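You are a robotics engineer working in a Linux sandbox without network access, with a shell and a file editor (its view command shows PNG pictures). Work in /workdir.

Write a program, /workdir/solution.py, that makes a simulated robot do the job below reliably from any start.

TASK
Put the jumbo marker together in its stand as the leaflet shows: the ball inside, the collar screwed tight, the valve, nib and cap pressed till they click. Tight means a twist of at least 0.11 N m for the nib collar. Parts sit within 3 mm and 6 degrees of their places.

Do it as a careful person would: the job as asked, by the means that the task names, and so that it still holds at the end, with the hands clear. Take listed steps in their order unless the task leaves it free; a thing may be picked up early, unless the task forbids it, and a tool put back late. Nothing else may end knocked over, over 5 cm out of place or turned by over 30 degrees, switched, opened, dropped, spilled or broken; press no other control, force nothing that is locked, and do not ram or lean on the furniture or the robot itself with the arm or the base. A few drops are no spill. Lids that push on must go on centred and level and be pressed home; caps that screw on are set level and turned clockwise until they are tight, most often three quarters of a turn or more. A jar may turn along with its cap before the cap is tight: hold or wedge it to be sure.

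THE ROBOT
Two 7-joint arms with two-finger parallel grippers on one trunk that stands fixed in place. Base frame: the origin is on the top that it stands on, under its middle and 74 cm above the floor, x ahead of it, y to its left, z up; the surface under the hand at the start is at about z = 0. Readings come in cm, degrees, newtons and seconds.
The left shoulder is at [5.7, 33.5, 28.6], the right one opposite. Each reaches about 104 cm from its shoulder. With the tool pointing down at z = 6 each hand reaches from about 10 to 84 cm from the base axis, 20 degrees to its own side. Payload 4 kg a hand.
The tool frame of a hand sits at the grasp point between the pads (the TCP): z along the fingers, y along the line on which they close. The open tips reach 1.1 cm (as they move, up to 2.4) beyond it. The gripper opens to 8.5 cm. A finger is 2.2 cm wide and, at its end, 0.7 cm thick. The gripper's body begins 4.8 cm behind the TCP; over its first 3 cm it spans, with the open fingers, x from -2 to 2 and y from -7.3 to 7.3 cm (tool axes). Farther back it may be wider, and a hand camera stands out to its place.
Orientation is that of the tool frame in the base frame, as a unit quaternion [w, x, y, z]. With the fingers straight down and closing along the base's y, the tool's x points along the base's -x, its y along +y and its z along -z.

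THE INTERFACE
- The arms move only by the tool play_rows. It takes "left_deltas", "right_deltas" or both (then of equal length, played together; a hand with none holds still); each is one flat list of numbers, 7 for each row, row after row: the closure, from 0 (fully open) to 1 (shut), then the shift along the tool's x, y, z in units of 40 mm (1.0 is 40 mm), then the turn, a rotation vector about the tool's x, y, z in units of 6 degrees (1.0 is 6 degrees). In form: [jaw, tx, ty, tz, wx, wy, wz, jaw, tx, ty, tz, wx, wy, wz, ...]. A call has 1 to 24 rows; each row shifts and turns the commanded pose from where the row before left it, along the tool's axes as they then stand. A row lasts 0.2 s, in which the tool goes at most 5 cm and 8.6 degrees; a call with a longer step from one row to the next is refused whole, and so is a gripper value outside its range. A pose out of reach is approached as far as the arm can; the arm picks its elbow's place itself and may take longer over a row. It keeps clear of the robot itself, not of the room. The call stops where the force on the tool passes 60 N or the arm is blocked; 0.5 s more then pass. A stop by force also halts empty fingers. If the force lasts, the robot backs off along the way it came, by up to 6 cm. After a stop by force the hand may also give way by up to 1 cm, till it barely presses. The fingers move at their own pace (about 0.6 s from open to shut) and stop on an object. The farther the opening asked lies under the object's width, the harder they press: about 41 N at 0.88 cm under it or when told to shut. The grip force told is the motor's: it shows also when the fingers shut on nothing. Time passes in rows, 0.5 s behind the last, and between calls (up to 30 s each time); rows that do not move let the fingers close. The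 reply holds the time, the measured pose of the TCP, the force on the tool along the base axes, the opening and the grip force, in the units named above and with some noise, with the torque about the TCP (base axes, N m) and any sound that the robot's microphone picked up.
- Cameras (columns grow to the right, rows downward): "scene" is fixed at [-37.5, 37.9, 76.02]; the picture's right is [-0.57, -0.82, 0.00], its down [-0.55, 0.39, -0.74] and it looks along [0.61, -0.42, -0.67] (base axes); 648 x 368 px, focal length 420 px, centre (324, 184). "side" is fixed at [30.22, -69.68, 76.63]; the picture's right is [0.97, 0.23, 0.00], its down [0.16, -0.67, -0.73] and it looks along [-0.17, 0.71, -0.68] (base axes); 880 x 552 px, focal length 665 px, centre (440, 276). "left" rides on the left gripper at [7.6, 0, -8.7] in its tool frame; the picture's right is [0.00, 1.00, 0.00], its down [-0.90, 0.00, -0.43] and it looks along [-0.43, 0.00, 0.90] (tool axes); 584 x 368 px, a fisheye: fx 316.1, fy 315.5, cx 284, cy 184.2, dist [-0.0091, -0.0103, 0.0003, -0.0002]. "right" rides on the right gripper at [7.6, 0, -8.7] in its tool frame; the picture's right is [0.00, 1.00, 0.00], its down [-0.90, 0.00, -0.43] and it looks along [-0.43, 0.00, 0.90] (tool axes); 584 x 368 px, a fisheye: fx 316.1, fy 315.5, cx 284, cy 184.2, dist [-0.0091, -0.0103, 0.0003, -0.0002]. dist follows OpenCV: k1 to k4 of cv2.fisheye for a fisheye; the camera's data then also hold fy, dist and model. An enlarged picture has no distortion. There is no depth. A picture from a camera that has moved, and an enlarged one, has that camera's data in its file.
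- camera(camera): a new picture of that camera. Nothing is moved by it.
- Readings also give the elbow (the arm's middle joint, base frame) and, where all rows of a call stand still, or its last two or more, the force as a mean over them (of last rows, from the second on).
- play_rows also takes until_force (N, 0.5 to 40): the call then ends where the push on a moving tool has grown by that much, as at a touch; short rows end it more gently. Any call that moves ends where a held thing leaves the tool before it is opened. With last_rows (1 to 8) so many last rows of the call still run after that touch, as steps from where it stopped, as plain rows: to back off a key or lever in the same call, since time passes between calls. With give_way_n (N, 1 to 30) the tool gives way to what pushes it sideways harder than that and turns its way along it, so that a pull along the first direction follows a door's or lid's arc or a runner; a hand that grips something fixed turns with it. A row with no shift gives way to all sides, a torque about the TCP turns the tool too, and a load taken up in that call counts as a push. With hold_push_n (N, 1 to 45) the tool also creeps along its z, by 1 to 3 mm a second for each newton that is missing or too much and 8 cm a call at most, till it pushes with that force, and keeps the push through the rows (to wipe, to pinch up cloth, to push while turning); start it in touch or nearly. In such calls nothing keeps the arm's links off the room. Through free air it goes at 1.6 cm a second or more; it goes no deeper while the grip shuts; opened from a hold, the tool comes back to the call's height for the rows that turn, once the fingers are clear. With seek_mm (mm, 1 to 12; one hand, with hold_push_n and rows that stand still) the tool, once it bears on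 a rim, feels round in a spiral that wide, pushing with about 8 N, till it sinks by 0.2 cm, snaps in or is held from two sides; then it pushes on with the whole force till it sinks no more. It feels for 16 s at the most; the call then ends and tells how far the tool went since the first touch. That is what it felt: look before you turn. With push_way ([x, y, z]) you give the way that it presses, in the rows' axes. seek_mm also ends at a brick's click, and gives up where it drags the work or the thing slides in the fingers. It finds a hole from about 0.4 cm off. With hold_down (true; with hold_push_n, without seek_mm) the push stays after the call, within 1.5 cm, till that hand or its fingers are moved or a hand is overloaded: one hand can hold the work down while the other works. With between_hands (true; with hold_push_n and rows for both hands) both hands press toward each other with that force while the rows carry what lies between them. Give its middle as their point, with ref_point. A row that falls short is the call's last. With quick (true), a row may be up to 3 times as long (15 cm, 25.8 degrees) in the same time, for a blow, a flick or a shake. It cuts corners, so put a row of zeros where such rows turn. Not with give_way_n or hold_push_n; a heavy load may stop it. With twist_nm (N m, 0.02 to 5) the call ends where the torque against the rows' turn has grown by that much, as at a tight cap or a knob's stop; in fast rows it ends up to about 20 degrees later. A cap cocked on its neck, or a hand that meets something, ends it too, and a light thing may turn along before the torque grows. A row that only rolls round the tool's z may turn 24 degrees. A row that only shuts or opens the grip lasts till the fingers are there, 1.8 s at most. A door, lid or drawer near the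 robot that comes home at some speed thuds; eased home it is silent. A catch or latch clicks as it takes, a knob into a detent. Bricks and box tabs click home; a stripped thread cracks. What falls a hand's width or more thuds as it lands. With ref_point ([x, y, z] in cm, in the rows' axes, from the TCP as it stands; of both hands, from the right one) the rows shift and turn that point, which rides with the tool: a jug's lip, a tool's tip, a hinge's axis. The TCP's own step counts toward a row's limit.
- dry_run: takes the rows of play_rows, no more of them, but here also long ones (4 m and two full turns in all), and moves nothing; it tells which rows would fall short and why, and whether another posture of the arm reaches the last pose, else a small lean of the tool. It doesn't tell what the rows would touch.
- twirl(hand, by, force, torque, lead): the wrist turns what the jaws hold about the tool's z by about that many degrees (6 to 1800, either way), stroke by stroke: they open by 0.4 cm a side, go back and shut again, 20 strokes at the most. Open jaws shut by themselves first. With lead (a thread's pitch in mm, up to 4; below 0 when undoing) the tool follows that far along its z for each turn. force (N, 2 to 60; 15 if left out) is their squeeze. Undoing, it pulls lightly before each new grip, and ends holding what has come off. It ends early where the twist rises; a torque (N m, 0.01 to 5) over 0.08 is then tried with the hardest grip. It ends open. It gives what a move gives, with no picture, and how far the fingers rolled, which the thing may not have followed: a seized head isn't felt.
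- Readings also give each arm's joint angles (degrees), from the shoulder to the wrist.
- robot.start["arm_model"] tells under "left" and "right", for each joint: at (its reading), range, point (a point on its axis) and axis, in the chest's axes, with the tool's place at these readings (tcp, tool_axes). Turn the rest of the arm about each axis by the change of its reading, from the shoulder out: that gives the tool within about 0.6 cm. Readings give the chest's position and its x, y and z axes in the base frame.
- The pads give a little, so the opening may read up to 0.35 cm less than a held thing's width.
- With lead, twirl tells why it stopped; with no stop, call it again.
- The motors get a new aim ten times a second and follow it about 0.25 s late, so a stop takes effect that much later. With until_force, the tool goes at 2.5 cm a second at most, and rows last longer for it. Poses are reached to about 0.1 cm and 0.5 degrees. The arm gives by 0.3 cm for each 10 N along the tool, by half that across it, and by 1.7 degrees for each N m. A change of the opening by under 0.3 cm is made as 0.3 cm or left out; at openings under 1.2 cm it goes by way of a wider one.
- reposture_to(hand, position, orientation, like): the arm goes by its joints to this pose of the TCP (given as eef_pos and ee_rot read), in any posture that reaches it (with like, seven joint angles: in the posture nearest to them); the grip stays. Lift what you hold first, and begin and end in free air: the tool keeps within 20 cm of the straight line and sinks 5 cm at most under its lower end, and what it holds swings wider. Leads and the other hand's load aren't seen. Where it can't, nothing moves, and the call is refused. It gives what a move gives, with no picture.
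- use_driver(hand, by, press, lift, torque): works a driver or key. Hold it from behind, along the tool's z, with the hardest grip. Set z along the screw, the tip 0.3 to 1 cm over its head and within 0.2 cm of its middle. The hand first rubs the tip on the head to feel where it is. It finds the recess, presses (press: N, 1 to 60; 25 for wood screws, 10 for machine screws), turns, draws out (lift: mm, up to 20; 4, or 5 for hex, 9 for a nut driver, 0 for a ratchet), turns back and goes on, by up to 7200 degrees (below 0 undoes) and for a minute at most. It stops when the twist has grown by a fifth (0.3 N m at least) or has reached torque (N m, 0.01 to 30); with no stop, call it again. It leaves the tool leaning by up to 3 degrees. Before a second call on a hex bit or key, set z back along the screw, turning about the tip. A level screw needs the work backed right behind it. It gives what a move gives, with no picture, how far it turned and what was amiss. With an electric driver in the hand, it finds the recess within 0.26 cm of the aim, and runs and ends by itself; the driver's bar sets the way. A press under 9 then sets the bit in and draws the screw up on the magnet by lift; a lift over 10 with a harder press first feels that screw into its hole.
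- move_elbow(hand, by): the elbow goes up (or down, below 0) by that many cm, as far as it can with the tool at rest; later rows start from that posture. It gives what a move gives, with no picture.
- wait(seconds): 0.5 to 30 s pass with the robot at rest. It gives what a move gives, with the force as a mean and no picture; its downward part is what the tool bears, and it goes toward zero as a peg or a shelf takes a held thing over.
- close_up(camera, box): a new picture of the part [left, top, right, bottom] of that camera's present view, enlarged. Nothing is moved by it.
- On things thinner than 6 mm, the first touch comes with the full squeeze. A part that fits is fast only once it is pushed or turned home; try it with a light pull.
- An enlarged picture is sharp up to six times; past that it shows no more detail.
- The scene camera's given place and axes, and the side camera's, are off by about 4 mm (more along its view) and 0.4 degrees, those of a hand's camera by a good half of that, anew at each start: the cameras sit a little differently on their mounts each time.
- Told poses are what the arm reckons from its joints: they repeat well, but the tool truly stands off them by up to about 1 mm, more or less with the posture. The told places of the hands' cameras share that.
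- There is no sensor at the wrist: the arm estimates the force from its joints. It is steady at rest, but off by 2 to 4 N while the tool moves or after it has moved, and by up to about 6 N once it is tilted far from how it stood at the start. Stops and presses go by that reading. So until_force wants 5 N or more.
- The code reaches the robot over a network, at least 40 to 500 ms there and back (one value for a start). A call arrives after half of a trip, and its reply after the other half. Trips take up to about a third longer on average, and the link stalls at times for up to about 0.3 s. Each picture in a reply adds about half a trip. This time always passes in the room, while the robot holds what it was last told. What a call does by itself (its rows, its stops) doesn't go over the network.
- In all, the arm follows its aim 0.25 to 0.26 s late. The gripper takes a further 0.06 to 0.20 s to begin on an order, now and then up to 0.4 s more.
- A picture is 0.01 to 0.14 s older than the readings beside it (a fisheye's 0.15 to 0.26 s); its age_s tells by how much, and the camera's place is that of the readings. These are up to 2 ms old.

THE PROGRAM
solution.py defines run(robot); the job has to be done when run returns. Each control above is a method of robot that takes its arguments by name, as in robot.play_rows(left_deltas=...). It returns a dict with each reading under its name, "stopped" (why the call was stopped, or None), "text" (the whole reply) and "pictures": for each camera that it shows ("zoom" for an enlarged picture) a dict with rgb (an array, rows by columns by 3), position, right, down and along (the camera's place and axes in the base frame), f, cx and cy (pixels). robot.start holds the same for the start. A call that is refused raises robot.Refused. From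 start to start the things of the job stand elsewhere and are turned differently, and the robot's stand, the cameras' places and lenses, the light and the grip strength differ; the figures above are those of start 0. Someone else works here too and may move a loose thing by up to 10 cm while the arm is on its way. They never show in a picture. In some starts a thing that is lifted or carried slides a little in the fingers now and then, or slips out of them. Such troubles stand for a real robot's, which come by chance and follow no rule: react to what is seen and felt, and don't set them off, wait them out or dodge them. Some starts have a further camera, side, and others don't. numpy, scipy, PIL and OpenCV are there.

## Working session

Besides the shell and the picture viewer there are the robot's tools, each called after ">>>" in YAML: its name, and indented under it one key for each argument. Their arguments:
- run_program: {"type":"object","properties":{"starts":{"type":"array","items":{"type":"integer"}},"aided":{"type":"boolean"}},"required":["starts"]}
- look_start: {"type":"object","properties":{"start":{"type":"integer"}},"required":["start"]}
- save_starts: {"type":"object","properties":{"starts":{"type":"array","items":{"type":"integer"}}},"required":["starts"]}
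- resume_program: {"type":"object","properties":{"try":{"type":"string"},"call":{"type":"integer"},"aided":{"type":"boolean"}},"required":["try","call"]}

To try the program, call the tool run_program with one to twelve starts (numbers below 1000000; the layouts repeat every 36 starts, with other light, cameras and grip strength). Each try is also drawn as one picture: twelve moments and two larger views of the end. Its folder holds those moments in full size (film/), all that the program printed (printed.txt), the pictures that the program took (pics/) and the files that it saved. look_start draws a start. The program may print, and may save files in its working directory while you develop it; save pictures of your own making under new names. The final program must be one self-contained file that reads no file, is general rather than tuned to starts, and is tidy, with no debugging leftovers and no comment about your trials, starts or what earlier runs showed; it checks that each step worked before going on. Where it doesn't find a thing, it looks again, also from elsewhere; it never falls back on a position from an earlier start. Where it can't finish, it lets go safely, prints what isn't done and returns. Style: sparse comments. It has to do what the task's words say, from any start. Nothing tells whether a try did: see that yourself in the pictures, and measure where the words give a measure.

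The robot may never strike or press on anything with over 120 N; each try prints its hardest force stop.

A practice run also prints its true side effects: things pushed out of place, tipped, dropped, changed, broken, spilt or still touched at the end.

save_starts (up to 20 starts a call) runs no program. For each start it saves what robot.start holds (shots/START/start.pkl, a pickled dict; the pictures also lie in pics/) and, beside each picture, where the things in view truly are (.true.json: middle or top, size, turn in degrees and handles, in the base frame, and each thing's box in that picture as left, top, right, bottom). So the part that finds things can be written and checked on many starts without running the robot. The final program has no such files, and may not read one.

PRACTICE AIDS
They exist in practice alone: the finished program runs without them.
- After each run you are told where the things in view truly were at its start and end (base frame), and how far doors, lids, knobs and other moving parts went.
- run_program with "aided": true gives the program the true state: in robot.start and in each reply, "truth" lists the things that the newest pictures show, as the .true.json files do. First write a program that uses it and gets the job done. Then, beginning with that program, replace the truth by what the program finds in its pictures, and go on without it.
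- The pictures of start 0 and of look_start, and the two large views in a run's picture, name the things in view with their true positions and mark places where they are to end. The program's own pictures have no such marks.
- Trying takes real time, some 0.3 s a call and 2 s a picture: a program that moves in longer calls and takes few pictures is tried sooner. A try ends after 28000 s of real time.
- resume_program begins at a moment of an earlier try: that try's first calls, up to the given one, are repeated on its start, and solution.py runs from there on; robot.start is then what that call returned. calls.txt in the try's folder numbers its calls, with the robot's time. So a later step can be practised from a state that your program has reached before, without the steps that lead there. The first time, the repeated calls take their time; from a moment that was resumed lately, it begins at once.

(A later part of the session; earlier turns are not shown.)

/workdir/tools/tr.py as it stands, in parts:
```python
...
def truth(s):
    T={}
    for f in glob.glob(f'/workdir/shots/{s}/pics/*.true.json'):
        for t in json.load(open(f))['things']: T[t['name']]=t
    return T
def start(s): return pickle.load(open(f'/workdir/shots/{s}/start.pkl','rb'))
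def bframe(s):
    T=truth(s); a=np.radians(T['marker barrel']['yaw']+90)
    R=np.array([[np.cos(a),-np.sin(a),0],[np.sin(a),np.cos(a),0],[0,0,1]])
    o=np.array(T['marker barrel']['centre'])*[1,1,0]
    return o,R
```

```bash
cd /workdir && cat src/x0.py src/x1.py src/x1_collar.py; ls runs; ls shots | head -50; ls shots/2 shots/2/pics; cat tools/tr.py tools/dv.py tools/m.py tools/tab.py
```

```text
def view_pose(target,way,dist,xhint,raise_deg=12):
    lw=spin([0,1,0],raise_deg)@unit(LENS_WAY)
    R=frame(way,xhint)@frame(lw,[1,0,0]).T
    return np.asarray(target)-unit(way)*dist-R@LENS,R
class X:
    def __init__(s,robot):
        first=resumed(robot,START); s.spy=Spy(robot); now=robot.start
        if first: s.spy.start=first
        s.c=Cell(s.spy); s.room=true_room(); s.top=13.0
        if first:
            say(list(now)); s.c.call('wait',seconds=0.5); s.c.aim={h:s.c.pose(h) for h in HANDS}; s.c.closure={h:float(np.clip(1-s.c.gap(h)/FULL_GAP,0,1)) for h in HANDS}
    def space(s,h,gap=None):
        O=Obstacles(s.room.surfaces(),s.room.furniture(),mast(),s.c.body(OTHER[h]),s.c.column(OTHER[h]))
        O.capsule(s.room.origin,s.room.origin+UP*(s.top-1.2),1.6)
        return Space(s.c.arms[h],O,hand_spheres(gap) if gap is not None else np.vstack([hand_spheres(s.c.gap(h))]+[[0,y,z,1.9] for y in (-2.5,0,2.5) for z in (0.6,-2.5) if s.c.gap(h)>6]))
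    def travel(s,h,poses):
        S=s.space(h); q0=s.c.joints(h); opts=[]
        for p,R,c0 in poses:
            if S.hand_clearance(p,R)<0.1: continue
            Q,c=S.postures(p,R); opts+=[(ci+c0+0.4*np.linalg.norm(q-q0),q,p,R) for q,ci in zip(Q,c)]
        opts.sort(key=lambda o:o[0])
        for c,q,p,R in opts[:4]:
            path=S.route(s.c.joints(h),q,s.c.rng)
            if path and s.c.follow(h,path):
                say('travel',h,p,R[:,2],R[:,0],np.degrees(q).round(0),'cost',c,len(path)); return p,R
        raise Trouble('no way %d'%len(opts))
    def park(s,h):
        k=1 if h=='left' else -1
        s.travel(h,[(np.array([28,k*38,36.]),frame(-UP,heading(a)),0) for a in range(0,360,45)])
    def inspect(s,h,sh):
        c=np.array(TRUTH[NAMES[sh.name]]['centre']); el={'valve':6.6,'collar':-8.6}.get(sh.name,0)
        s.c.grip(h,FULL_GAP)
        s.travel(h,[(*view_pose(c,-UP,24,heading(a),20),0) for a in range(0,360,30)])
        v=s.c.close_up(h,c,3.6)
        b=search(v,sh,[Pose(c-heading(a,el)*sh.length/2,heading(a,el)) for a in range(0,360,10)],0.6)[0]
        res=[fit([v],sh,a,tied(sh,a,np.eye(3),[1,1,0.02],[1,1,10])) for a in [b,Pose(b.at(sh.length)*[1,1,0]+UP*b.foot[2],-b.axis*[1,1,-1])]]
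        p=max(res,key=lambda p:p.score); say('found',p.at(sh.length/2),p.axis,[r.score for r in res],tru(sh.name)); snap('lie',v,[(sh,p)])
        return p
    def pick(s,h,part,pose,squeeze,others=()):
        gap=2*part.shape.radius+0.9
        S=s.space(h,gap); S.obstacles=Obstacles(S.obstacles,*others)
        G=sorted(grips(part,pose),key=lambda g:g[0]); P=np.array([g[2] for g in G]); Rs=np.array([g[3] for g in G])
        cl=S.hand_clearance(P+Rs[:,:,2]*(tip_reach(part.width)-tip_reach(gap)),Rs)
        for g,ok in zip(G,cl>0.12):
            if ok and len(S.postures(g[2],g[3])[0]) and len(S.postures(g[2]+UP*4,g[3])[0]): break
        say('grip',g[0],g[1],g[2],g[3][:,2],g[3][:,0]); p,R=g[2:]
        s.c.grip(h,gap)
        s.travel(h,[(p+UP*4,R,0)])
        s.c.shift(h,p,R,step=1.0); s.c.grip(h,squeeze)
        held=pose.seen_from(*s.c.pose(h))
        s.c.shift(h,p+UP*6,R,step=1.0); return held
    def upright(s,held,azim,foot):
        R=spin(UP,azim)@frame(UP,[-1,0,0])@frame(held.axis,[0,0,1]).T
        return foot-R@held.foot,R
    def observe(s,h,point,azs,el=28):
        s.c.grip(h,FULL_GAP) if s.c.closure[h]>0 else None
        s.travel(h,[(*view_pose(point,-heading(a,el),24,UP,r),0.01*abs(a-azs[0])) for a in azs for r in (-22,-10,5)])
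        return s.c.close_up(h,point,5.5)
    def relative(s,views,tsh,tpose,sh,pose):
        for v in views:
            keep=v.hidden.copy(); v.hide(sh.placed(pose.foot,pose.axis),0.25)
            b=search(v,tsh,[tpose],0.6)[0]
            t=fit([v],tsh,b,tied(tsh,tpose,frame(tpose.foot-v.at),[1,1,0.02],[.05,.05,.05]))
            say('  target',t.foot-tpose.foot,t.score)
            v.at=v.at+tpose.at(tsh.length)-t.at(tsh.length); v.hidden=keep
        b=search(views[0],sh,[pose],0.6)[0]
        p=fit(views,sh,b,tied(sh,pose,np.eye(3),[1,1,1],[10,10,10]))
        say('  part',p.foot-pose.foot,p.axis,p.score)
        for v in views: snap('rel',v,[(sh,p),(tsh,tpose)])
        return p
    def align(s,h,sh,held,tsh,tpose,z,azim):
        k=OTHER[h]; foot=flat(tpose.foot)+UP*z; sg=1 if h=='left' else -1
        p,R=s.travel(h,[(*s.upright(held,a,foot+UP*2),0.02*abs(a-azim)) for a in range(azim-30,azim+31,10)])
        s.c.shift(h,p-UP*2,R)
        a0=azimuth_of(-R[:,2])
        views=[s.observe(k,foot-UP*1.2,[a0-sg*(a+d) for d in (0,10,-10,20,-20)]) for a in (90,150)]
        pose=s.relative(views,tsh,tpose,sh,held.moved(*s.c.pose(h)))
        held=pose.seen_from(*s.c.pose(h)); say('held',held.foot,held.axis)
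        for i in range(3):
            now=held.moved(*s.c.pose(h)); T=swing(now.axis,UP); p,R=s.c.aim[h]
            say('  miss',now.foot-foot,angle_between(now.axis,UP))
            if np.linalg.norm((now.foot-foot)[:2])<0.04 and angle_between(now.axis,UP)<0.5: break
            s.c.shift(h,foot+T@(p-now.foot),T@R)
        return held
def run(robot):
    x=X(robot); c=x.c; say(c.offset)
    steps(x,c)
START=2
def press(x,c,h,top,k,name,limit=50):
    o=np.array([18.75,-0.1,0]); c.grip(h,0)
    x.travel(h,[(o+UP*(top+2.4+4),frame(-UP,heading(a)),0) for a in range(0,360,30)])
    c.shift(h,o+UP*(top+2.4+0.4),step=1,still=2)
    for i in range(22):
        c.shift(h,c.aim[h][0]-UP*0.2+flat(o-c.pose(h)[0])*0.7,still=2); say('    tip',c.pose(h)[0][2]-2.4,tru(name))
        if i%5==0: snap('push',c.close_up(k,o+UP*top,4),[])
        if c.force(h)[2]>limit or 'snap' in c.reading['text'] or 'click' in c.reading['text']: break
    c.shift(h,o+UP*(top+2.4+4)); snap('push',c.close_up(k,o+UP*top,4),[])
def steps(x,c):
    h='right'; x.top=17.9; o=np.array([18.75,-0.1,0]); k='left'
    held=Pose([-3.26,0.02,2.57],[0.94,0,-0.35]); c.closure[h]=1
    f0=c.force(h)[2]
    for i in range(19):
        c.shift(h,c.aim[h][0]-UP*(0.7 if i<3 else 0.2),still=2); say('    foot',held.moved(*c.pose(h)).foot,tru('cap'))
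        if i%4==0: snap('push',c.close_up('left',o+UP*16,4),[])
        if c.force(h)[2]>f0+10: break
    c.grip(h,4); snap('push',c.close_up('left',o+UP*16,4),[]); say(tru('cap'),tru('barrel'))
    p,R=c.aim[h]; c.shift(h,p-R[:,2]*4); top=TRUTH['jumbo cap']['centre'][2]+2.46; x.top=top; assert top>16
    press(x,c,h,top,k,'cap')
    say(tru('cap'),tru('nib'),tru('collar'))
    x.park('right'); h='left'; b=np.array(TRUTH['mixing ball']['centre']); c.grip(h,FULL_GAP)
    x.travel(h,[(*view_pose(b,-UP,24,heading(a),20),0) for a in range(0,360,30)]); snap('ball',c.close_up(h,b,2.5),[])
    c.grip(h,2.6); p,R=x.travel(h,[(b+UP*(2.4-0.35+4),frame(-UP,heading(a)),0) for a in range(0,360,30)])
    c.shift(h,p-UP*4,step=1); c.grip(h,0.6); c.shift(h,p+UP*3); snap('ball',c.close_up(h,p+UP*1,2.5),[]); say(tru('ball'))
    c.grip(h,0); c.shift(h,p+UP*1); say(tru('ball')); c.shift(h,p-UP*3.9,step=1); c.grip(h,2.6); c.shift(h,p);  say(tru('ball'))
START=2
def steps(x,c):
    h='right'; x.top=14.2
    cap=x.inspect(h,CAP); pose=x.inspect(h,COLLAR); held=x.pick(h,PARTS[1],pose,1.6,[PARTS[3].obstacle(cap)]); say('held',held.foot,held.axis)
    bar=Pose(x.room.origin+UP*6.5,UP)
    held=x.align(h,COLLAR,held,BARREL,bar,14.7,-60)
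    f0=c.force(h)[2]
    for i in range(20):
        c.shift(h,c.aim[h][0]-UP*(0.5 if i<2 else 0.2),still=2); say('    foot',held.moved(*c.pose(h)).foot,tru('collar'))
        if i%4==0: snap('push',c.close_up('left',flat(bar.foot)+UP*13,4),[])
        if c.force(h)[2]>f0+10: break
    c.grip(h,4); snap('push',c.close_up('left',flat(bar.foot)+UP*13,4),[]); say(tru('collar'),tru('barrel'))
003_start2
004_start2
005_start2
006_start13
007_start2
008_start2
009_start2
010_start2
011_start2
012_start2
013_start2
014_start2
015_start2
016_start2
017_start2
018_start2
019_start2
020_start2
021_start2
0
1
10
11
12
13
14
15
16
17
18
19
2
20
21
22
23
24
25
26
27
28
29
3
30
31
32
33
34
35
36
37
4
5
6
7
72
73
8
9
shots/2:
pics
start.pkl

shots/2/pics:
000_left.json
000_left.png
000_left.true.json
000_right.json
000_right.png
000_right.true.json
000_scene.json
000_scene.png
000_scene.true.json
000_side.json
000_side.png
000_side.true.json
import json,glob,pickle,os,sys,numpy as np
def truth(s):
    T={}
    for f in glob.glob(f'/workdir/shots/{s}/pics/*.true.json'):
        for t in json.load(open(f))['things']: T[t['name']]=t
    return T
def start(s): return pickle.load(open(f'/workdir/shots/{s}/start.pkl','rb'))
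def bframe(s):
    T=truth(s); a=np.radians(T['marker barrel']['yaw']+90)
    R=np.array([[np.cos(a),-np.sin(a),0],[np.sin(a),np.cos(a),0],[0,0,1]])
    o=np.array(T['marker barrel']['centre'])*[1,1,0]
    return o,R
import sys,pickle,time; sys.path.insert(0,'/workdir/tools')
exec(open('/workdir/src/kin.py').read()); exec(open('/workdir/src/vis.py').read())
np.set_printoptions(precision=2,suppress=True,linewidth=170)
def draw(view,items,size=380,crop=None):
    im=view.rgb.copy(); im[view.hidden>0]=im[view.hidden>0]*0.6+np.array([0,80,0])
    for shape,pose in items:
        P,N=outline(view,shape.placed(pose.foot,pose.axis) if pose is not None else shape,5)
        for u in view.project(P): cv2.circle(im,(int(u[0]*8),int(u[1]*8)),7,(255,0,0),-1,cv2.LINE_AA,3)
    return cv2.resize(im,(size,int(size*im.shape[0]/im.shape[1])),interpolation=cv2.INTER_AREA)
def sheet(ims,n,out='/tmp/a.png'):
    w=max(i.shape[1] for i in ims); h=max(i.shape[0] for i in ims); W=np.zeros((h*((len(ims)+n-1)//n),w*n,3),np.uint8)
    for k,i in enumerate(ims): W[h*(k//n):h*(k//n)+i.shape[0],w*(k%n):w*(k%n)+i.shape[1]]=i
    cv2.imwrite(out,W[...,::-1])
import sys
from PIL import Image
out=sys.argv[1]; n=int(sys.argv[2]); ims=[Image.open(f).convert('RGB') for f in sys.argv[3:]]
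w=max(i.width for i in ims); h=max(i.height for i in ims)
W=Image.new('RGB',(w*n,h*((len(ims)+n-1)//n)))
for i,im in enumerate(ims): W.paste(im,(w*(i%n),h*(i//n)))
W.save(out)
import json,glob,pickle,os,sys
names=['marker barrel','marker parts board','parts block','mixing ball','pump valve','nib collar','felt nib','jumbo cap','jumbo marker leaflet']
for s in sorted(int(x) for x in os.listdir('shots')):
    T={}
    for f in glob.glob(f'shots/{s}/pics/*.true.json'):
        for t in json.load(open(f))['things']: T[t['name']]=t
    d=pickle.load(open(f'shots/{s}/start.pkl','rb'))
    P=d['pictures']
    print('==',s,'side' in P, d['left_eef_pos'],d['right_eef_pos'],d['chest position'][2], P['scene']['position'], P['left']['f'],[n for n in T if n not in names and n!='marker stand'])
    print('   ',' | '.join('%s %s y%d t%d'%(n.split()[-1],tuple(T[n]['centre']),T[n]['yaw'],T[n]['tilt']) if n in T else n+' ??' for n in names))
```

View /workdir/start0/pics/000_scene.png

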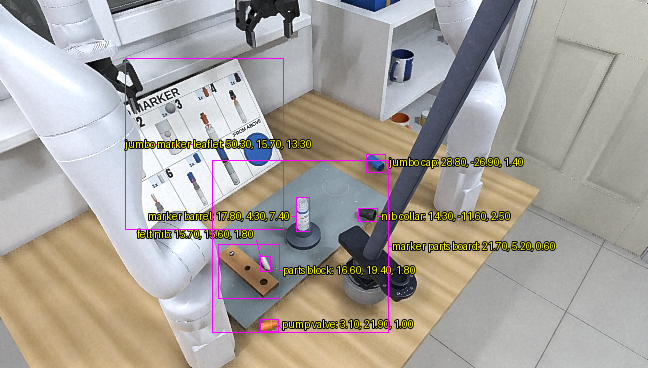

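View /workdir/start0/pics/000_side.png

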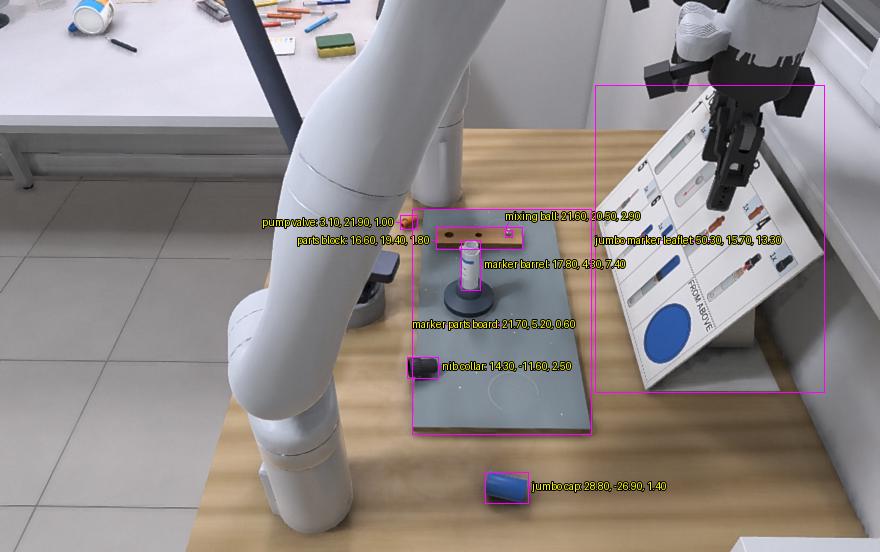

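```bash
cd /workdir && python3 - <<'E'
import sys; sys.path.insert(0,'tools')
from tr import *
np.set_printoptions(precision=1,suppress=True,linewidth=200)
for s in range(36):
    T=truth(s); o,R=bframe(s); d=start(s)
    print(s,'side' in d['pictures'],o[:2],round(T['marker barrel']['yaw']+90),'|',*['%s %s t%d'%(n.split()[-1][:3],np.array(T[n]['centre']),T[n]['tilt']) if n in T else n+'??' for n in ['pump valve','nib collar','felt nib','jumbo cap']], 'L',np.array(d['left_eef_pos']).round(),'R',np.array(d['right_eef_pos']).round())
E
tail -40 runs/021_start2/printed.txt | cut -c1-260; ls runs/021_start2 runs/021_start2/pics | head -40
```

```text
0 True [17.8  4.3] 12 | val [ 3.1 21.9  1. ] t83 col [ 14.3 -11.6   2.5] t99 nib [15.7 15.6  1.8] t90 cap [ 28.8 -26.9   1.4] t90 L [44. 31. 31.] R [46. -6. 37.]
1 True [20.   1.5] -4 | val [24.8 21.1  2.1] t83 col [  9.1 -12.4   1.3] t99 nib [16.1 25.8  1.8] t90 cap [ 22.8 -20.7   2.6] t90 L [37. 27. 32.] R [37. -5. 34.]
2 True [18.8 -0.2] -8 | val [19.3 -7.7  2.1] t83 col [ 13.6 -17.3   2.5] t99 nib [24.8 -3.6  1.8] t90 cap [ 20.8 -12.7   2.6] t90 L [37.  7. 39.] R [ 44. -31.  35.]
3 True [15.4  1.1] 5 | val [22.8 -9.2  2.1] t83 col [15.8 -6.8  2.5] t99 nib [22.5 -5.2  1.8] t90 cap [ 28.4 -21.3   2.6] t91 L [37.  8. 41.] R [ 47. -27.  30.]
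4 True [21.   7.5] -4 | val [14.5 -2.7  2.1] t83 col [22.2 14.9  2.5] t99 nib [18.9 -2.2  1.8] t90 cap [ 23.5 -13.6   2.6] t90 L [40. 23. 33.] R [37. -5. 34.]
5 True [18.5 -0.2] 2 | val [24.2  6.4  2.2] t83 col [ 22.9 -27.3   1.3] t99 nib [  6.  -13.4   0.6] t90 cap [20.6  6.2  2.6] t90 L [36. 10. 39.] R [ 42. -20.  38.]
6 True [16.9 -1. ] -31 | val [25.8 23.8  0.9] t83 col [11.1 -8.4  2.5] t99 nib [18.9 16.3  1.8] t90 cap [ 11.8 -24.4   2.6] t91 L [39. 25. 36.] R [ 44. -12.  31.]
7 True [ 31.4 -16.7] 55 | val [28.9 -8.2  2.1] t83 col [ 50.1 -28.7   2.5] t99 nib [ 13.3 -12.2   1.8] t90 cap [ 57.7 -24.6   2. ] t74 L [54.  2. 32.] R [ 47. -51.  31.]
8 True [18.2 -1.9] -7 | val [10.9 18.3  0.9] t83 col [21.6 -9.2  2.5] t99 nib [23.2 22.6  1.4] t60 cap [ 14.2 -14.4   2.6] t90 L [35. 30. 41.] R [37. -7. 34.]
9 True [22.8  0.4] -13 | val [23.  25.7  1.6] t47 col [ 13.2 -20.1   2.5] t99 nib [14.6 19.4  0.6] t90 cap [ 25.6 -12.4   2.6] t90 L [38. 26. 37.] R [37. -8. 35.]
10 True [18.8 -3.2] -10 | val [21.5 19.1  2.1] t83 col [ 15.3 -24.2   2.5] t99 nib [10.7 14.2  0.6] t90 cap [ 17.4 -11.7   2.6] t90 L [43. 17. 36.] R [ 36. -11.  37.]
11 True [21.1  4.8] -1 | val [21.3 24.5  2.1] t83 col [ 26.8 -15.5   2.5] t99 nib [14.5 22.4  1.8] t90 cap [24.8 -4.6  2.6] t90 L [41. 35. 34.] R [38. -3. 39.]
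12 True [ 24.9 -18.9] 47 | val [ 29.9 -15.2   2.1] t83 col [ 33.2 -34.    2.5] t99 nib [ 17.5 -13.6   1.8] t90 cap [ 30.4 -24.    2.6] t90 L [54. -7. 31.] R [ 49. -53.  33.]
13 True [21.   9.8] 2 | val [25.  34.7  1.6] t47 col [ 9.3 25.6  1.3] t99 nib [24.3 -0.1  1.8] t90 cap [ 22.2 -12.9   2.6] t90 L [41. 45. 30.] R [37.  6. 28.]
14 True [22.1  7.1] -13 | val [ 7.2 -6.8  0.9] t83 col [17.9 -4.2  2.5] t99 nib [19.3 28.4  1.8] t90 cap [ 26.2 -17.    2.6] t91 L [53. 42. 31.] R [37. -7. 36.]
15 True [ 27.5 -15.3] 54 | val [22.1 -8.2  2.1] t83 col [ 42.4 -26.6   2.5] t99 nib [ 32.2 -20.1   1.8] t90 cap [ 48.8 -22.    2.6] t90 L [54. -5. 31.] R [ 39. -49.  38.]
16 True [15.5  1.6] 0 | val [ 9.2 -8.5  2.1] t83 col [ 16.4 -20.7   2.5] t99 nib [15.1 25.1  1.8] t90 cap [  9.5 -15.5   2.6] t90 L [42. 19. 33.] R [ 49. -23.  32.]
17 True [19.6  0.7] -5 | val [26.9 24.9  1.6] t45 col [ 12.4 -14.6   2.5] t99 nib [ 16.8 -11.    1.8] t90 cap [ 18.7 -19.5   2.6] t90 L [34. 15. 38.] R [ 41. -20.  34.]
18 True [18.6  1.1] 2 | val [17.2 19.8  2.1] t83 col [ 18.2 -20.4   2.5] t99 nib [24.1 -5.9  1.8] t90 cap [ 24.8 -12.3   2.6] t90 L [35. 14. 40.] R [ 42. -19.  32.]
19 True [17.4  4.3] 0 | val [ 21.  -13.1   2.1] t83 col [18.2 -4.8  2.5] t99 nib [26.7 28.   1.8] t90 cap [  9.9 -16.5   2.6] t89 L [44. 32. 32.] R [37. -9. 39.]
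20 True [18.4 -2.1] -7 | val [23.6  5.8  2.1] t83 col [ 13.8 -22.    2.5] t99 nib [25.  25.7  0.6] t90 cap [ 22.7 -15.    2.6] t90 L [41. 20. 39.] R [ 48. -25.  30.]
21 True [14.6  0.8] -3 | val [12.6 23.4  2.2] t83 col [ 25.2 -22.3   2.5] t99 nib [20.8  4.   1.8] t90 cap [ 15.3 -14.4   2.6] t90 L [43. 15. 33.] R [ 41. -21.  36.]
22 True [20.2  6.9] -1 | val [12.8 20.5  2.1] t83 col [ 18.1 -13.4   2.5] t99 nib [24.2 -2.7  1.8] t90 cap [ 29.3 -16.4   2.6] t91 L [31. 22. 40.] R [37. -9. 40.]
23 True [15.7  3. ] 8 | val [15.2 11.8  2.2] t83 col [ 14.7 -13.7   2.5] t99 nib [11.2 22.9  1.8] t90 cap [15.3 -7.3  2.6] t90 L [34. 31. 36.] R [38. -0. 35.]
24 True [21.6  3.4] -10 | val [31.4 28.7  0.9] t83 col [13.  17.6  1.3] t99 nib [25.3 21.8  1.8] t90 cap [ 20.9 -17.1   2.6] t90 L [39. 50. 34.] R [37.  5. 36.]
25 True [19.1  5.8] -5 | val [19.5 15.6  2.1] t83 col [13.2 -3.6  2.5] t99 nib [11.4 27.2  0.6] t90 cap [23.1 13.2  2.6] t90 L [38. 50. 37.] R [37.  5. 33.]
26 True [15.7 -0.8] 8 | val [ 21.9 -17.5   2.1] t83 col [ 24.2 -23.3   2.5] t99 nib [23.3 23.4  1.8] t90 cap [19.8 -8.3  2.6] t90 L [36. 11. 37.] R [ 42. -18.  32.]
27 True [18.5 -6.8] 9 | val [ 16.3 -15.2   2.1] t83 col [ 30.7 -37.6   1.3] t99 nib [ 21.6 -13.4   1.8] t90 cap [ 22.1 -19.7   2.6] t90 L [54. -2. 31.] R [ 37. -46.  39.]
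28 True [21.1 -0.6] -14 | val [27.1 19.5  2.2] t83 col [ 19.8 -33.7   1.3] t99 nib [23.5  9.8  1.8] t90 cap [  9.6 -27.    1.4] t90 L [35. 13. 39.] R [ 40. -22.  39.]
29 True [22.6  1.3] -14 | val [27.5 23.2  2.1] t83 col [ 19.6 -15.3   2.5] t99 nib [21.4 24.4  1.8] t90 cap [31.1  9.3  2.6] t90 L [41. 35. 31.] R [37. -5. 31.]
30 True [20.1  6.8] -14 | val [ 5.9 -5.3  1. ] t83 col [ 18.1 -10.4   2.5] t99 nib [24.3 -2.8  1.8] t90 cap [ 14.7 -15.3   2.6] t90 L [35. 14. 39.] R [ 42. -18.  34.]
31 True [ 18.5 -13.5] 10 | val [24.  -6.6  2.1] t83 col [ 20.3 -34.9   2.5] t99 nib [ 26.9 -21.9   1.8] t90 cap [ 26.1 -35.1   2.6] t89 L [46. -4. 41.] R [ 37. -51.  38.]
32 True [19.9  4.1] 1 | val [12.9 31.5  1. ] t83 col [13.2 -9.5  2.5] t99 nib [20.1 -4.2  1.8] t90 cap [ 20.3 -17.2   2.6] t90 L [51. 39. 34.] R [ 43. -15.  36.]
33 True [17.7 -4.1] -9 | val [14.7 21.4  1.6] t47 col [  8.3 -19.8   2.5] t99 nib [24.3  1.5  1.8] t90 cap [ 20.7 -12.    2.6] t90 L [44. 14. 32.] R [ 33. -19.  41.]
34 True [18.4  3.8] 6 | val [ 5.3 21.8  0.9] t83 col [19.5 -7.6  2.5] t99 nib [18.1 13.6  1.8] t90 cap [ 27.4 -19.1   2.6] t90 L [43. 33. 40.] R [37. -5. 38.]
35 True [18.8 -0.3] -9 | val [19.4 -9.4  2.1] t83 col [18.7  7.3  2.5] t99 nib [25.4 18.3  1.8] t90 cap [ 13.1 -20.9   2.6] t90 L [35. 15. 40.] R [ 44. -14.  33.]
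#24 play_r r t 560.5 [19.5, -1.09, 17.6] F [0.1, 2.0, 9.4] M [0.54, 0.52, 0.19] gap 2.79 28.6  
    foot [18.68 -0.05 13.67] ('cap', [18.7, -0.1, 16.1], 'tilt', 1, 'yaw', 129.0)
#25 play_r r t 562.6 [19.5, -1.1, 17.64] F [-0.5, 1.8, -4.1] M [0.42, 0.41, 0.03] gap 3.96 0.0  
('cap', [18.7, -0.1, 16.1], 'tilt', 0, 'yaw', 129.0) ('barrel', [18.7, -0.1, 7.4], 'tilt', 0, 'yaw', -100.0)
#27 play_r r t 564.6 [21.99, -4.05, 18.48] F [-1.2, 3.4, -3.6] M [0.21, 0.36, 0.0] gap 3.96 0.1  
#28 play_r r t 566.0 [21.99, -4.03, 18.46] F [-2.1, 3.3, -3.4] M [0.19, 0.28, -0.13] gap 0.0 23.4  
travel right [18.75 -0.1  24.96] [-0. -0. -1.] [-0.87 -0.5   0.  ] [ 31.  15. -46. 106.  12.  64. 129.] cost 1.09 2
#31 play_r r t 575.2 [18.71, -0.11, 21.36] F [1.6, 2.2, -0.6] M [-0.22, 0.22, -0.05] gap 0.0 23.5  
#32 play_r r t 576.6 [18.81, -0.08, 21.18] F [1.5, 1.4, -0.1] M [-0.12, 0.17, -0.02] gap 0.0 23.4  
    tip 18.78 ('cap', [18.7, -0.1, 16.1], 'tilt', 0, 'yaw', 129.0)
#34 play_r r t 578.6 [18.69, -0.13, 20.97] F [1.0, 0.2, -1.6] M [0.14, 0.11, 0.01] gap 0.0 23.3  
    tip 18.57 ('cap', [18.7, -0.1, 16.1], 'tilt', 0, 'yaw', 129.0)
#35 play_r r t 580.1 [18.82, -0.03, 20.93] F [0.6, 0.0, 1.7] M [0.06, 0.06, -0.02] gap 0.0 19.5  
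    tip 18.53 ('cap', [18.8, 0.0, 16.1], 'tilt', 0, 'yaw', 129.0)
#36 play_r r t 581.5 [18.8, -0.07, 20.9] F [1.6, 0.1, 7.8] M [0.13, 0.2, 0.01] gap 0.0 19.0  
    tip 18.5 ('cap', [18.7, 0.0, 16.1], 'tilt', 0, 'yaw', 129.0)
#37 play_r r t 582.9 [18.79, -0.05, 20.89] F [1.6, 0.2, 10.3] M [0.09, 0.21, 0.02] gap 0.0 19.3  
    tip 18.49 ('cap', [18.7, 0.0, 16.1], 'tilt', 0, 'yaw', 129.0)
#38 play_r r t 584.4 [18.73, 0.0, 20.87] F [1.9, -0.6, 14.5] M [0.21, 0.2, 0.01] gap 0.0 18.2  
    tip 18.47 ('cap', [18.7, 0.0, 16.1], 'tilt', 0, 'yaw', 129.0)
#40 play_r r t 586.3 [18.76, -0.06, 20.77] F [2.2, 0.6, 16.9] M [-0.04, 0.33, 0.02] gap 0.0 18.9  ['heard: snap']
    tip 18.37 ('cap', [18.7, 0.0, 16.0], 'tilt', 0, 'yaw', 129.0)
#41 play_r r t 587.8 [18.81, -0.14, 25.0] F [0.4, 0.3, -1.7] M [0.19, -0.09, -0.19] gap 0.0 23.1  
('cap', [18.7, -0.1, 16.0], 'tilt', 0, 'yaw', 129.0) ('nib', [18.7, -0.1, 16.1], 'tilt', 0, 'yaw', -48.0) ('collar', [18.7, -0.1, 13.8], 'tilt', 0, 'yaw', -111.0)
travel right [ 28. -38.  36.] [-0. -0. -1.] [-0.71  0.71  0.  ] [-13. -12.   0. 107.   0.  85. 148.] cost 0.62 1
#45 play_r l t 595.1 [27.52, 10.31, 19.69] F [1.0, -0.8, 0.8] M [0.37, -0.12, -0.27] gap 8.52 0.0  
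travel left [31.37 19.53 17.52] [-0.05 -0.08 -1.  ] [-0.5  -0.86  0.1 ] [ 22.   9.  -0. 125.  -7.  47. 103.] cost 1.81 2
#51 play_r l t 610.1 [31.36, 19.52, 17.52] F [2.1, 0.2, -2.4] M [-0.04, 0.28, -0.09] gap 2.61 0.0  
travel left [28.   13.7   8.95] [-0. -0. -1.] [-0.87 -0.5   0.  ] [ 41.  21.  -0. 132.   0.  27. 109.] cost 1.23 1
#53 play_r l t 613.8 [28.03, 13.73, 4.92] F [-0.5, -1.3, -1.2] M [0.26, -0.12, 0.04] gap 2.61 0.1  
#54 play_r l t 615.1 [28.03, 13.72, 4.94] F [-0.6, -1.3, -1.2] M [0.25, -0.13, 0.04] gap 1.2 21.2  
#55 play_r l t 616.7 [27.95, 13.7, 12.02] F [-0.8, -0.6, -3.4] M [0.1, -0.13, -0.02] gap 1.2 21.4  
('ball', [28.0, 13.7, 10.0], 'tilt', 2, 'yaw', -95.0)
#57 play_r l t 618.3 [27.95, 13.74, 11.98] F [-0.9, -0.5, -3.5] M [0.09, -0.16, -0.03] gap 1.2 20.5  
#58 play_r l t 619.4 [27.99, 13.7, 9.89] F [-0.8, -0.6, 0.7] M [0.07, -0.1, 0.1] gap 1.2 20.7  
('ball', [28.0, 13.7, 8.0], 'tilt', 1, 'yaw', -95.0)
#59 play_r l t 621.2 [27.98, 13.72, 5.06] F [-1.4, -0.2, -0.4] M [0.0, -0.17, 0.03] gap 1.2 20.9  
#60 play_r l t 622.6 [27.98, 13.71, 5.06] F [-1.2, -0.2, -0.4] M [0.02, -0.13, 0.03] gap 2.64 0.0  
#61 play_r l t 623.9 [27.97, 13.69, 9.0] F [-0.5, -1.2, -1.9] M [0.16, -0.19, -0.09] gap 2.64 0.1  
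('ball', [28.0, 13.7, 2.9], 'tilt', 3, 'yaw', -96.0)
runs/021_start2:
calls.txt
film
film.png
pics
printed.txt
solution.py
v001_push.png
v002_push.png
v003_push.png
v004_push.png
v005_push.png
v006_push.png
v007_push.png
v008_push.png
v009_push.png
v010_ball.png
v011_ball.png

runs/021_start2/pics:
281_zoom.json
281_zoom.png
284_zoom.json
284_zoom.png
289_zoom.json
289_zoom.png
294_zoom.json
294_zoom.png
300_zoom.json
300_zoom.png
305_zoom.json
305_zoom.png
308_zoom.json
308_zoom.png
315_zoom.json
315_zoom.png
322_zoom.json
322_zoom.png
325_zoom.json
325_zoom.png
```

```bash
cd /workdir && grep -h -i "twirl" runs/016_start2/printed.txt runs/017_start2/printed.txt | cut -c1-420; cat runs/017_start2/calls.txt | tail -22 | cut -c1-200; python3 -c "
import pickle
d=pickle.load(open('shots/2/start.pkl','rb')); print(list(d)); print(d['text'][:1500])"
```

```text
#6 twirl r t 266.0 [18.72, -0.11, 15.36] F [0.9, 3.0, -0.7] M [-0.21, 0.05, 0.06] gap 4.2 0.0 {'hand': 'right', 'by': 180, 'force': 15, 'torque': 0.16, 'lead': 3} ['fingers rolled: 180.0', 'strokes: 2']
#8 twirl r t 292.1 [18.73, -0.13, 15.25] F [0.2, 1.6, -0.4] M [-0.08, 0.1, 0.02] gap 4.2 0.0 {'hand': 'right', 'by': 180, 'force': 15, 'torque': 0.16, 'lead': 3} ['fingers rolled: 180.0', 'strokes: 3']
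#10 twirl r t 317.9 [18.74, -0.12, 15.05] F [0.6, 0.9, -1.3] M [-0.1, 0.14, 0.01] gap 4.2 0.1 {'hand': 'right', 'by': 180, 'force': 15, 'torque': 0.16, 'lead': 3} ['fingers rolled: 180.0', 'strokes: 3']
#12 twirl r t 343.7 [18.77, -0.07, 14.9] F [1.7, 0.4, -0.3] M [0.06, 0.33, 0.06] gap 4.2 0.2 {'hand': 'right', 'by': 180, 'force': 15, 'torque': 0.16, 'lead': 3} ['fingers rolled: 180.0', 'strokes: 3']
#2 twirl r t 386.3 [18.76, -0.13, 14.56] F [0.1, 2.3, 1.3] M [-0.3, -0.09, -0.12] gap 4.2 0.0 {'hand': 'right', 'by': 360, 'force': 15, 'torque': 0.16, 'lead': 3} ['fingers rolled: 325.0', 'strokes: 4', 'stopped: the twist at the wrist rose to the torque asked for']
143 317.9 s twirl
144 318.2 s camera
145 343.7 s twirl
146 344.0 s camera
147 345.8 s wait
148 386.3 s twirl
149 386.6 s camera
150 388.3 s play_rows
151 389.7 s play_rows
152 390.1 s camera
153 391.7 s play_rows
154 393.1 s play_rows
155 394.6 s play_rows
156 394.9 s camera
157 396.5 s play_rows
158 397.9 s play_rows
159 399.4 s play_rows
160 399.7 s camera
161 401.4 s play_rows
162 402.8 s play_rows
163 404.2 s play_rows
164 404.6 s camera
['stopped', 'text', 'time_s', 'left_eef_pos', 'left_ee_rot', 'left_contact_force', 'left_moment', 'left_finger_gap', 'left_grip_force', 'left_joint angles', 'left_elbow', 'right_eef_pos', 'right_ee_rot', 'right_contact_force', 'right_moment', 'right_finger_gap', 'right_grip_force', 'right_joint angles', 'right_elbow', 'chest position', 'chest axes', 'pictures', 'arm_model']
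time_s: 0.0
left_eef_pos: [36.88, 7.45, 38.87]
left_ee_rot: [0.0, -0.001, 1.0, 0.0]
left_contact_force: [0.0, 0.0, 0.0]
left_moment: [0.0, 0.0, 0.0]
left_finger_gap: 8.52
left_grip_force: 0.1
left_joint angles: [42.2, 11.8, 3.5, 78.1, -0.7, 90.1, 141.2]
left_elbow: [12.71, 27.58, 69.79]
right_eef_pos: [44.34, -31.48, 35.22]
right_ee_rot: [0.001, 0.0, 1.0, 0.0]
right_contact_force: [0.0, 0.0, 0.0]
right_moment: [0.0, 0.0, 0.0]
right_finger_gap: 8.52
right_grip_force: 0.0
right_joint angles: [-49.5, 35.6, -92.4, 85.8, 35.7, 94.8, 140.0]
right_elbow: [20.71, -51.99, 63.18]
chest position: [-0.0, 0.01, 28.58]
chest axes: [[1.0, 0.0005, 0.0], [-0.0005, 1.0, 0.0], [0.0, 0.0, 1.0]]
```

```bash
cd /workdir && df -h . | tail -1; du -sh runs; cat runs/021_start2/calls.txt | head -8; grep -n -i refus runs/*/calls.txt | head -5; grep -n REFUSED runs/01*/printed.txt | cut -c1-200 | head; python3 - <<'E'
import json,glob
from PIL import Image
for f in sorted(glob.glob('runs/021_start2/pics/*.png'))[:3]: print(f,Image.open(f).size,json.load(open(f[:-3]+'json')))
E
python3 tools/m.py /tmp/a.png 2 runs/021_start2/v010_ball.png runs/021_start2/v011_ball.png
```

```text
/dev/vda        252G  1.8G   80G   3% /
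207M	runs
1 2.6 s reposture_to
2 5.3 s reposture_to
3 6.3 s play_rows
4 8.8 s reposture_to
5 11.1 s reposture_to
6 11.4 s close_up
7 13.4 s play_rows
8 15.4 s reposture_to
runs/012_start2/printed.txt:17:#18 reposture_to REFUSED it found no way there; nothing moved {'hand': 'right', 'position': [2.6575499238180242, -8.836173135361129, 29.661333745249433], 'orientation': 
runs/012_start2/printed.txt:18:#22 reposture_to REFUSED it found no way there; nothing moved {'hand': 'right', 'position': [19.40688691670455, -1.9819977763974919, 19.19025494717497], 'orientation': [
runs/012_start2/printed.txt:19:#23 reposture_to REFUSED it found no way there; nothing moved {'hand': 'right', 'position': [19.406886916779612, -1.9819977764092869, 19.19025494714753], 'orientation': 
runs/012_start2/printed.txt:20:#24 reposture_to REFUSED it found no way there; nothing moved {'hand': 'right', 'position': [19.406886916848414, -1.981997776412129, 19.19025494714539], 'orientation': [
runs/021_start2/pics/281_zoom.png (584, 584) {'position': [32.51, 16.16, 28.39], 'right': [-0.7661, 0.6428, 0.002], 'down': [0.3498, 0.4195, -0.8377], 'along': [-0.5393, -0.641, -0.5461], 'f': 1192.6, 'cx': 287.5, 'cy': 419.7, 'age_s': 0.208}
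runs/021_start2/pics/284_zoom.png (584, 584) {'position': [32.52, 16.16, 28.38], 'right': [-0.7664, 0.6424, 0.0019], 'down': [0.3495, 0.4193, -0.8379], 'along': [-0.5391, -0.6414, -0.5458], 'f': 1731.3, 'cx': 289.1, 'cy': 401.2, 'age_s': 0.199}
runs/021_start2/pics/289_zoom.png (584, 584) {'position': [32.52, 16.16, 28.38], 'right': [-0.7664, 0.6424, 0.0019], 'down': [0.3494, 0.4194, -0.8379], 'along': [-0.5391, -0.6415, -0.5458], 'f': 1731.3, 'cx': 289.1, 'cy': 401.2, 'age_s': 0.2}
```

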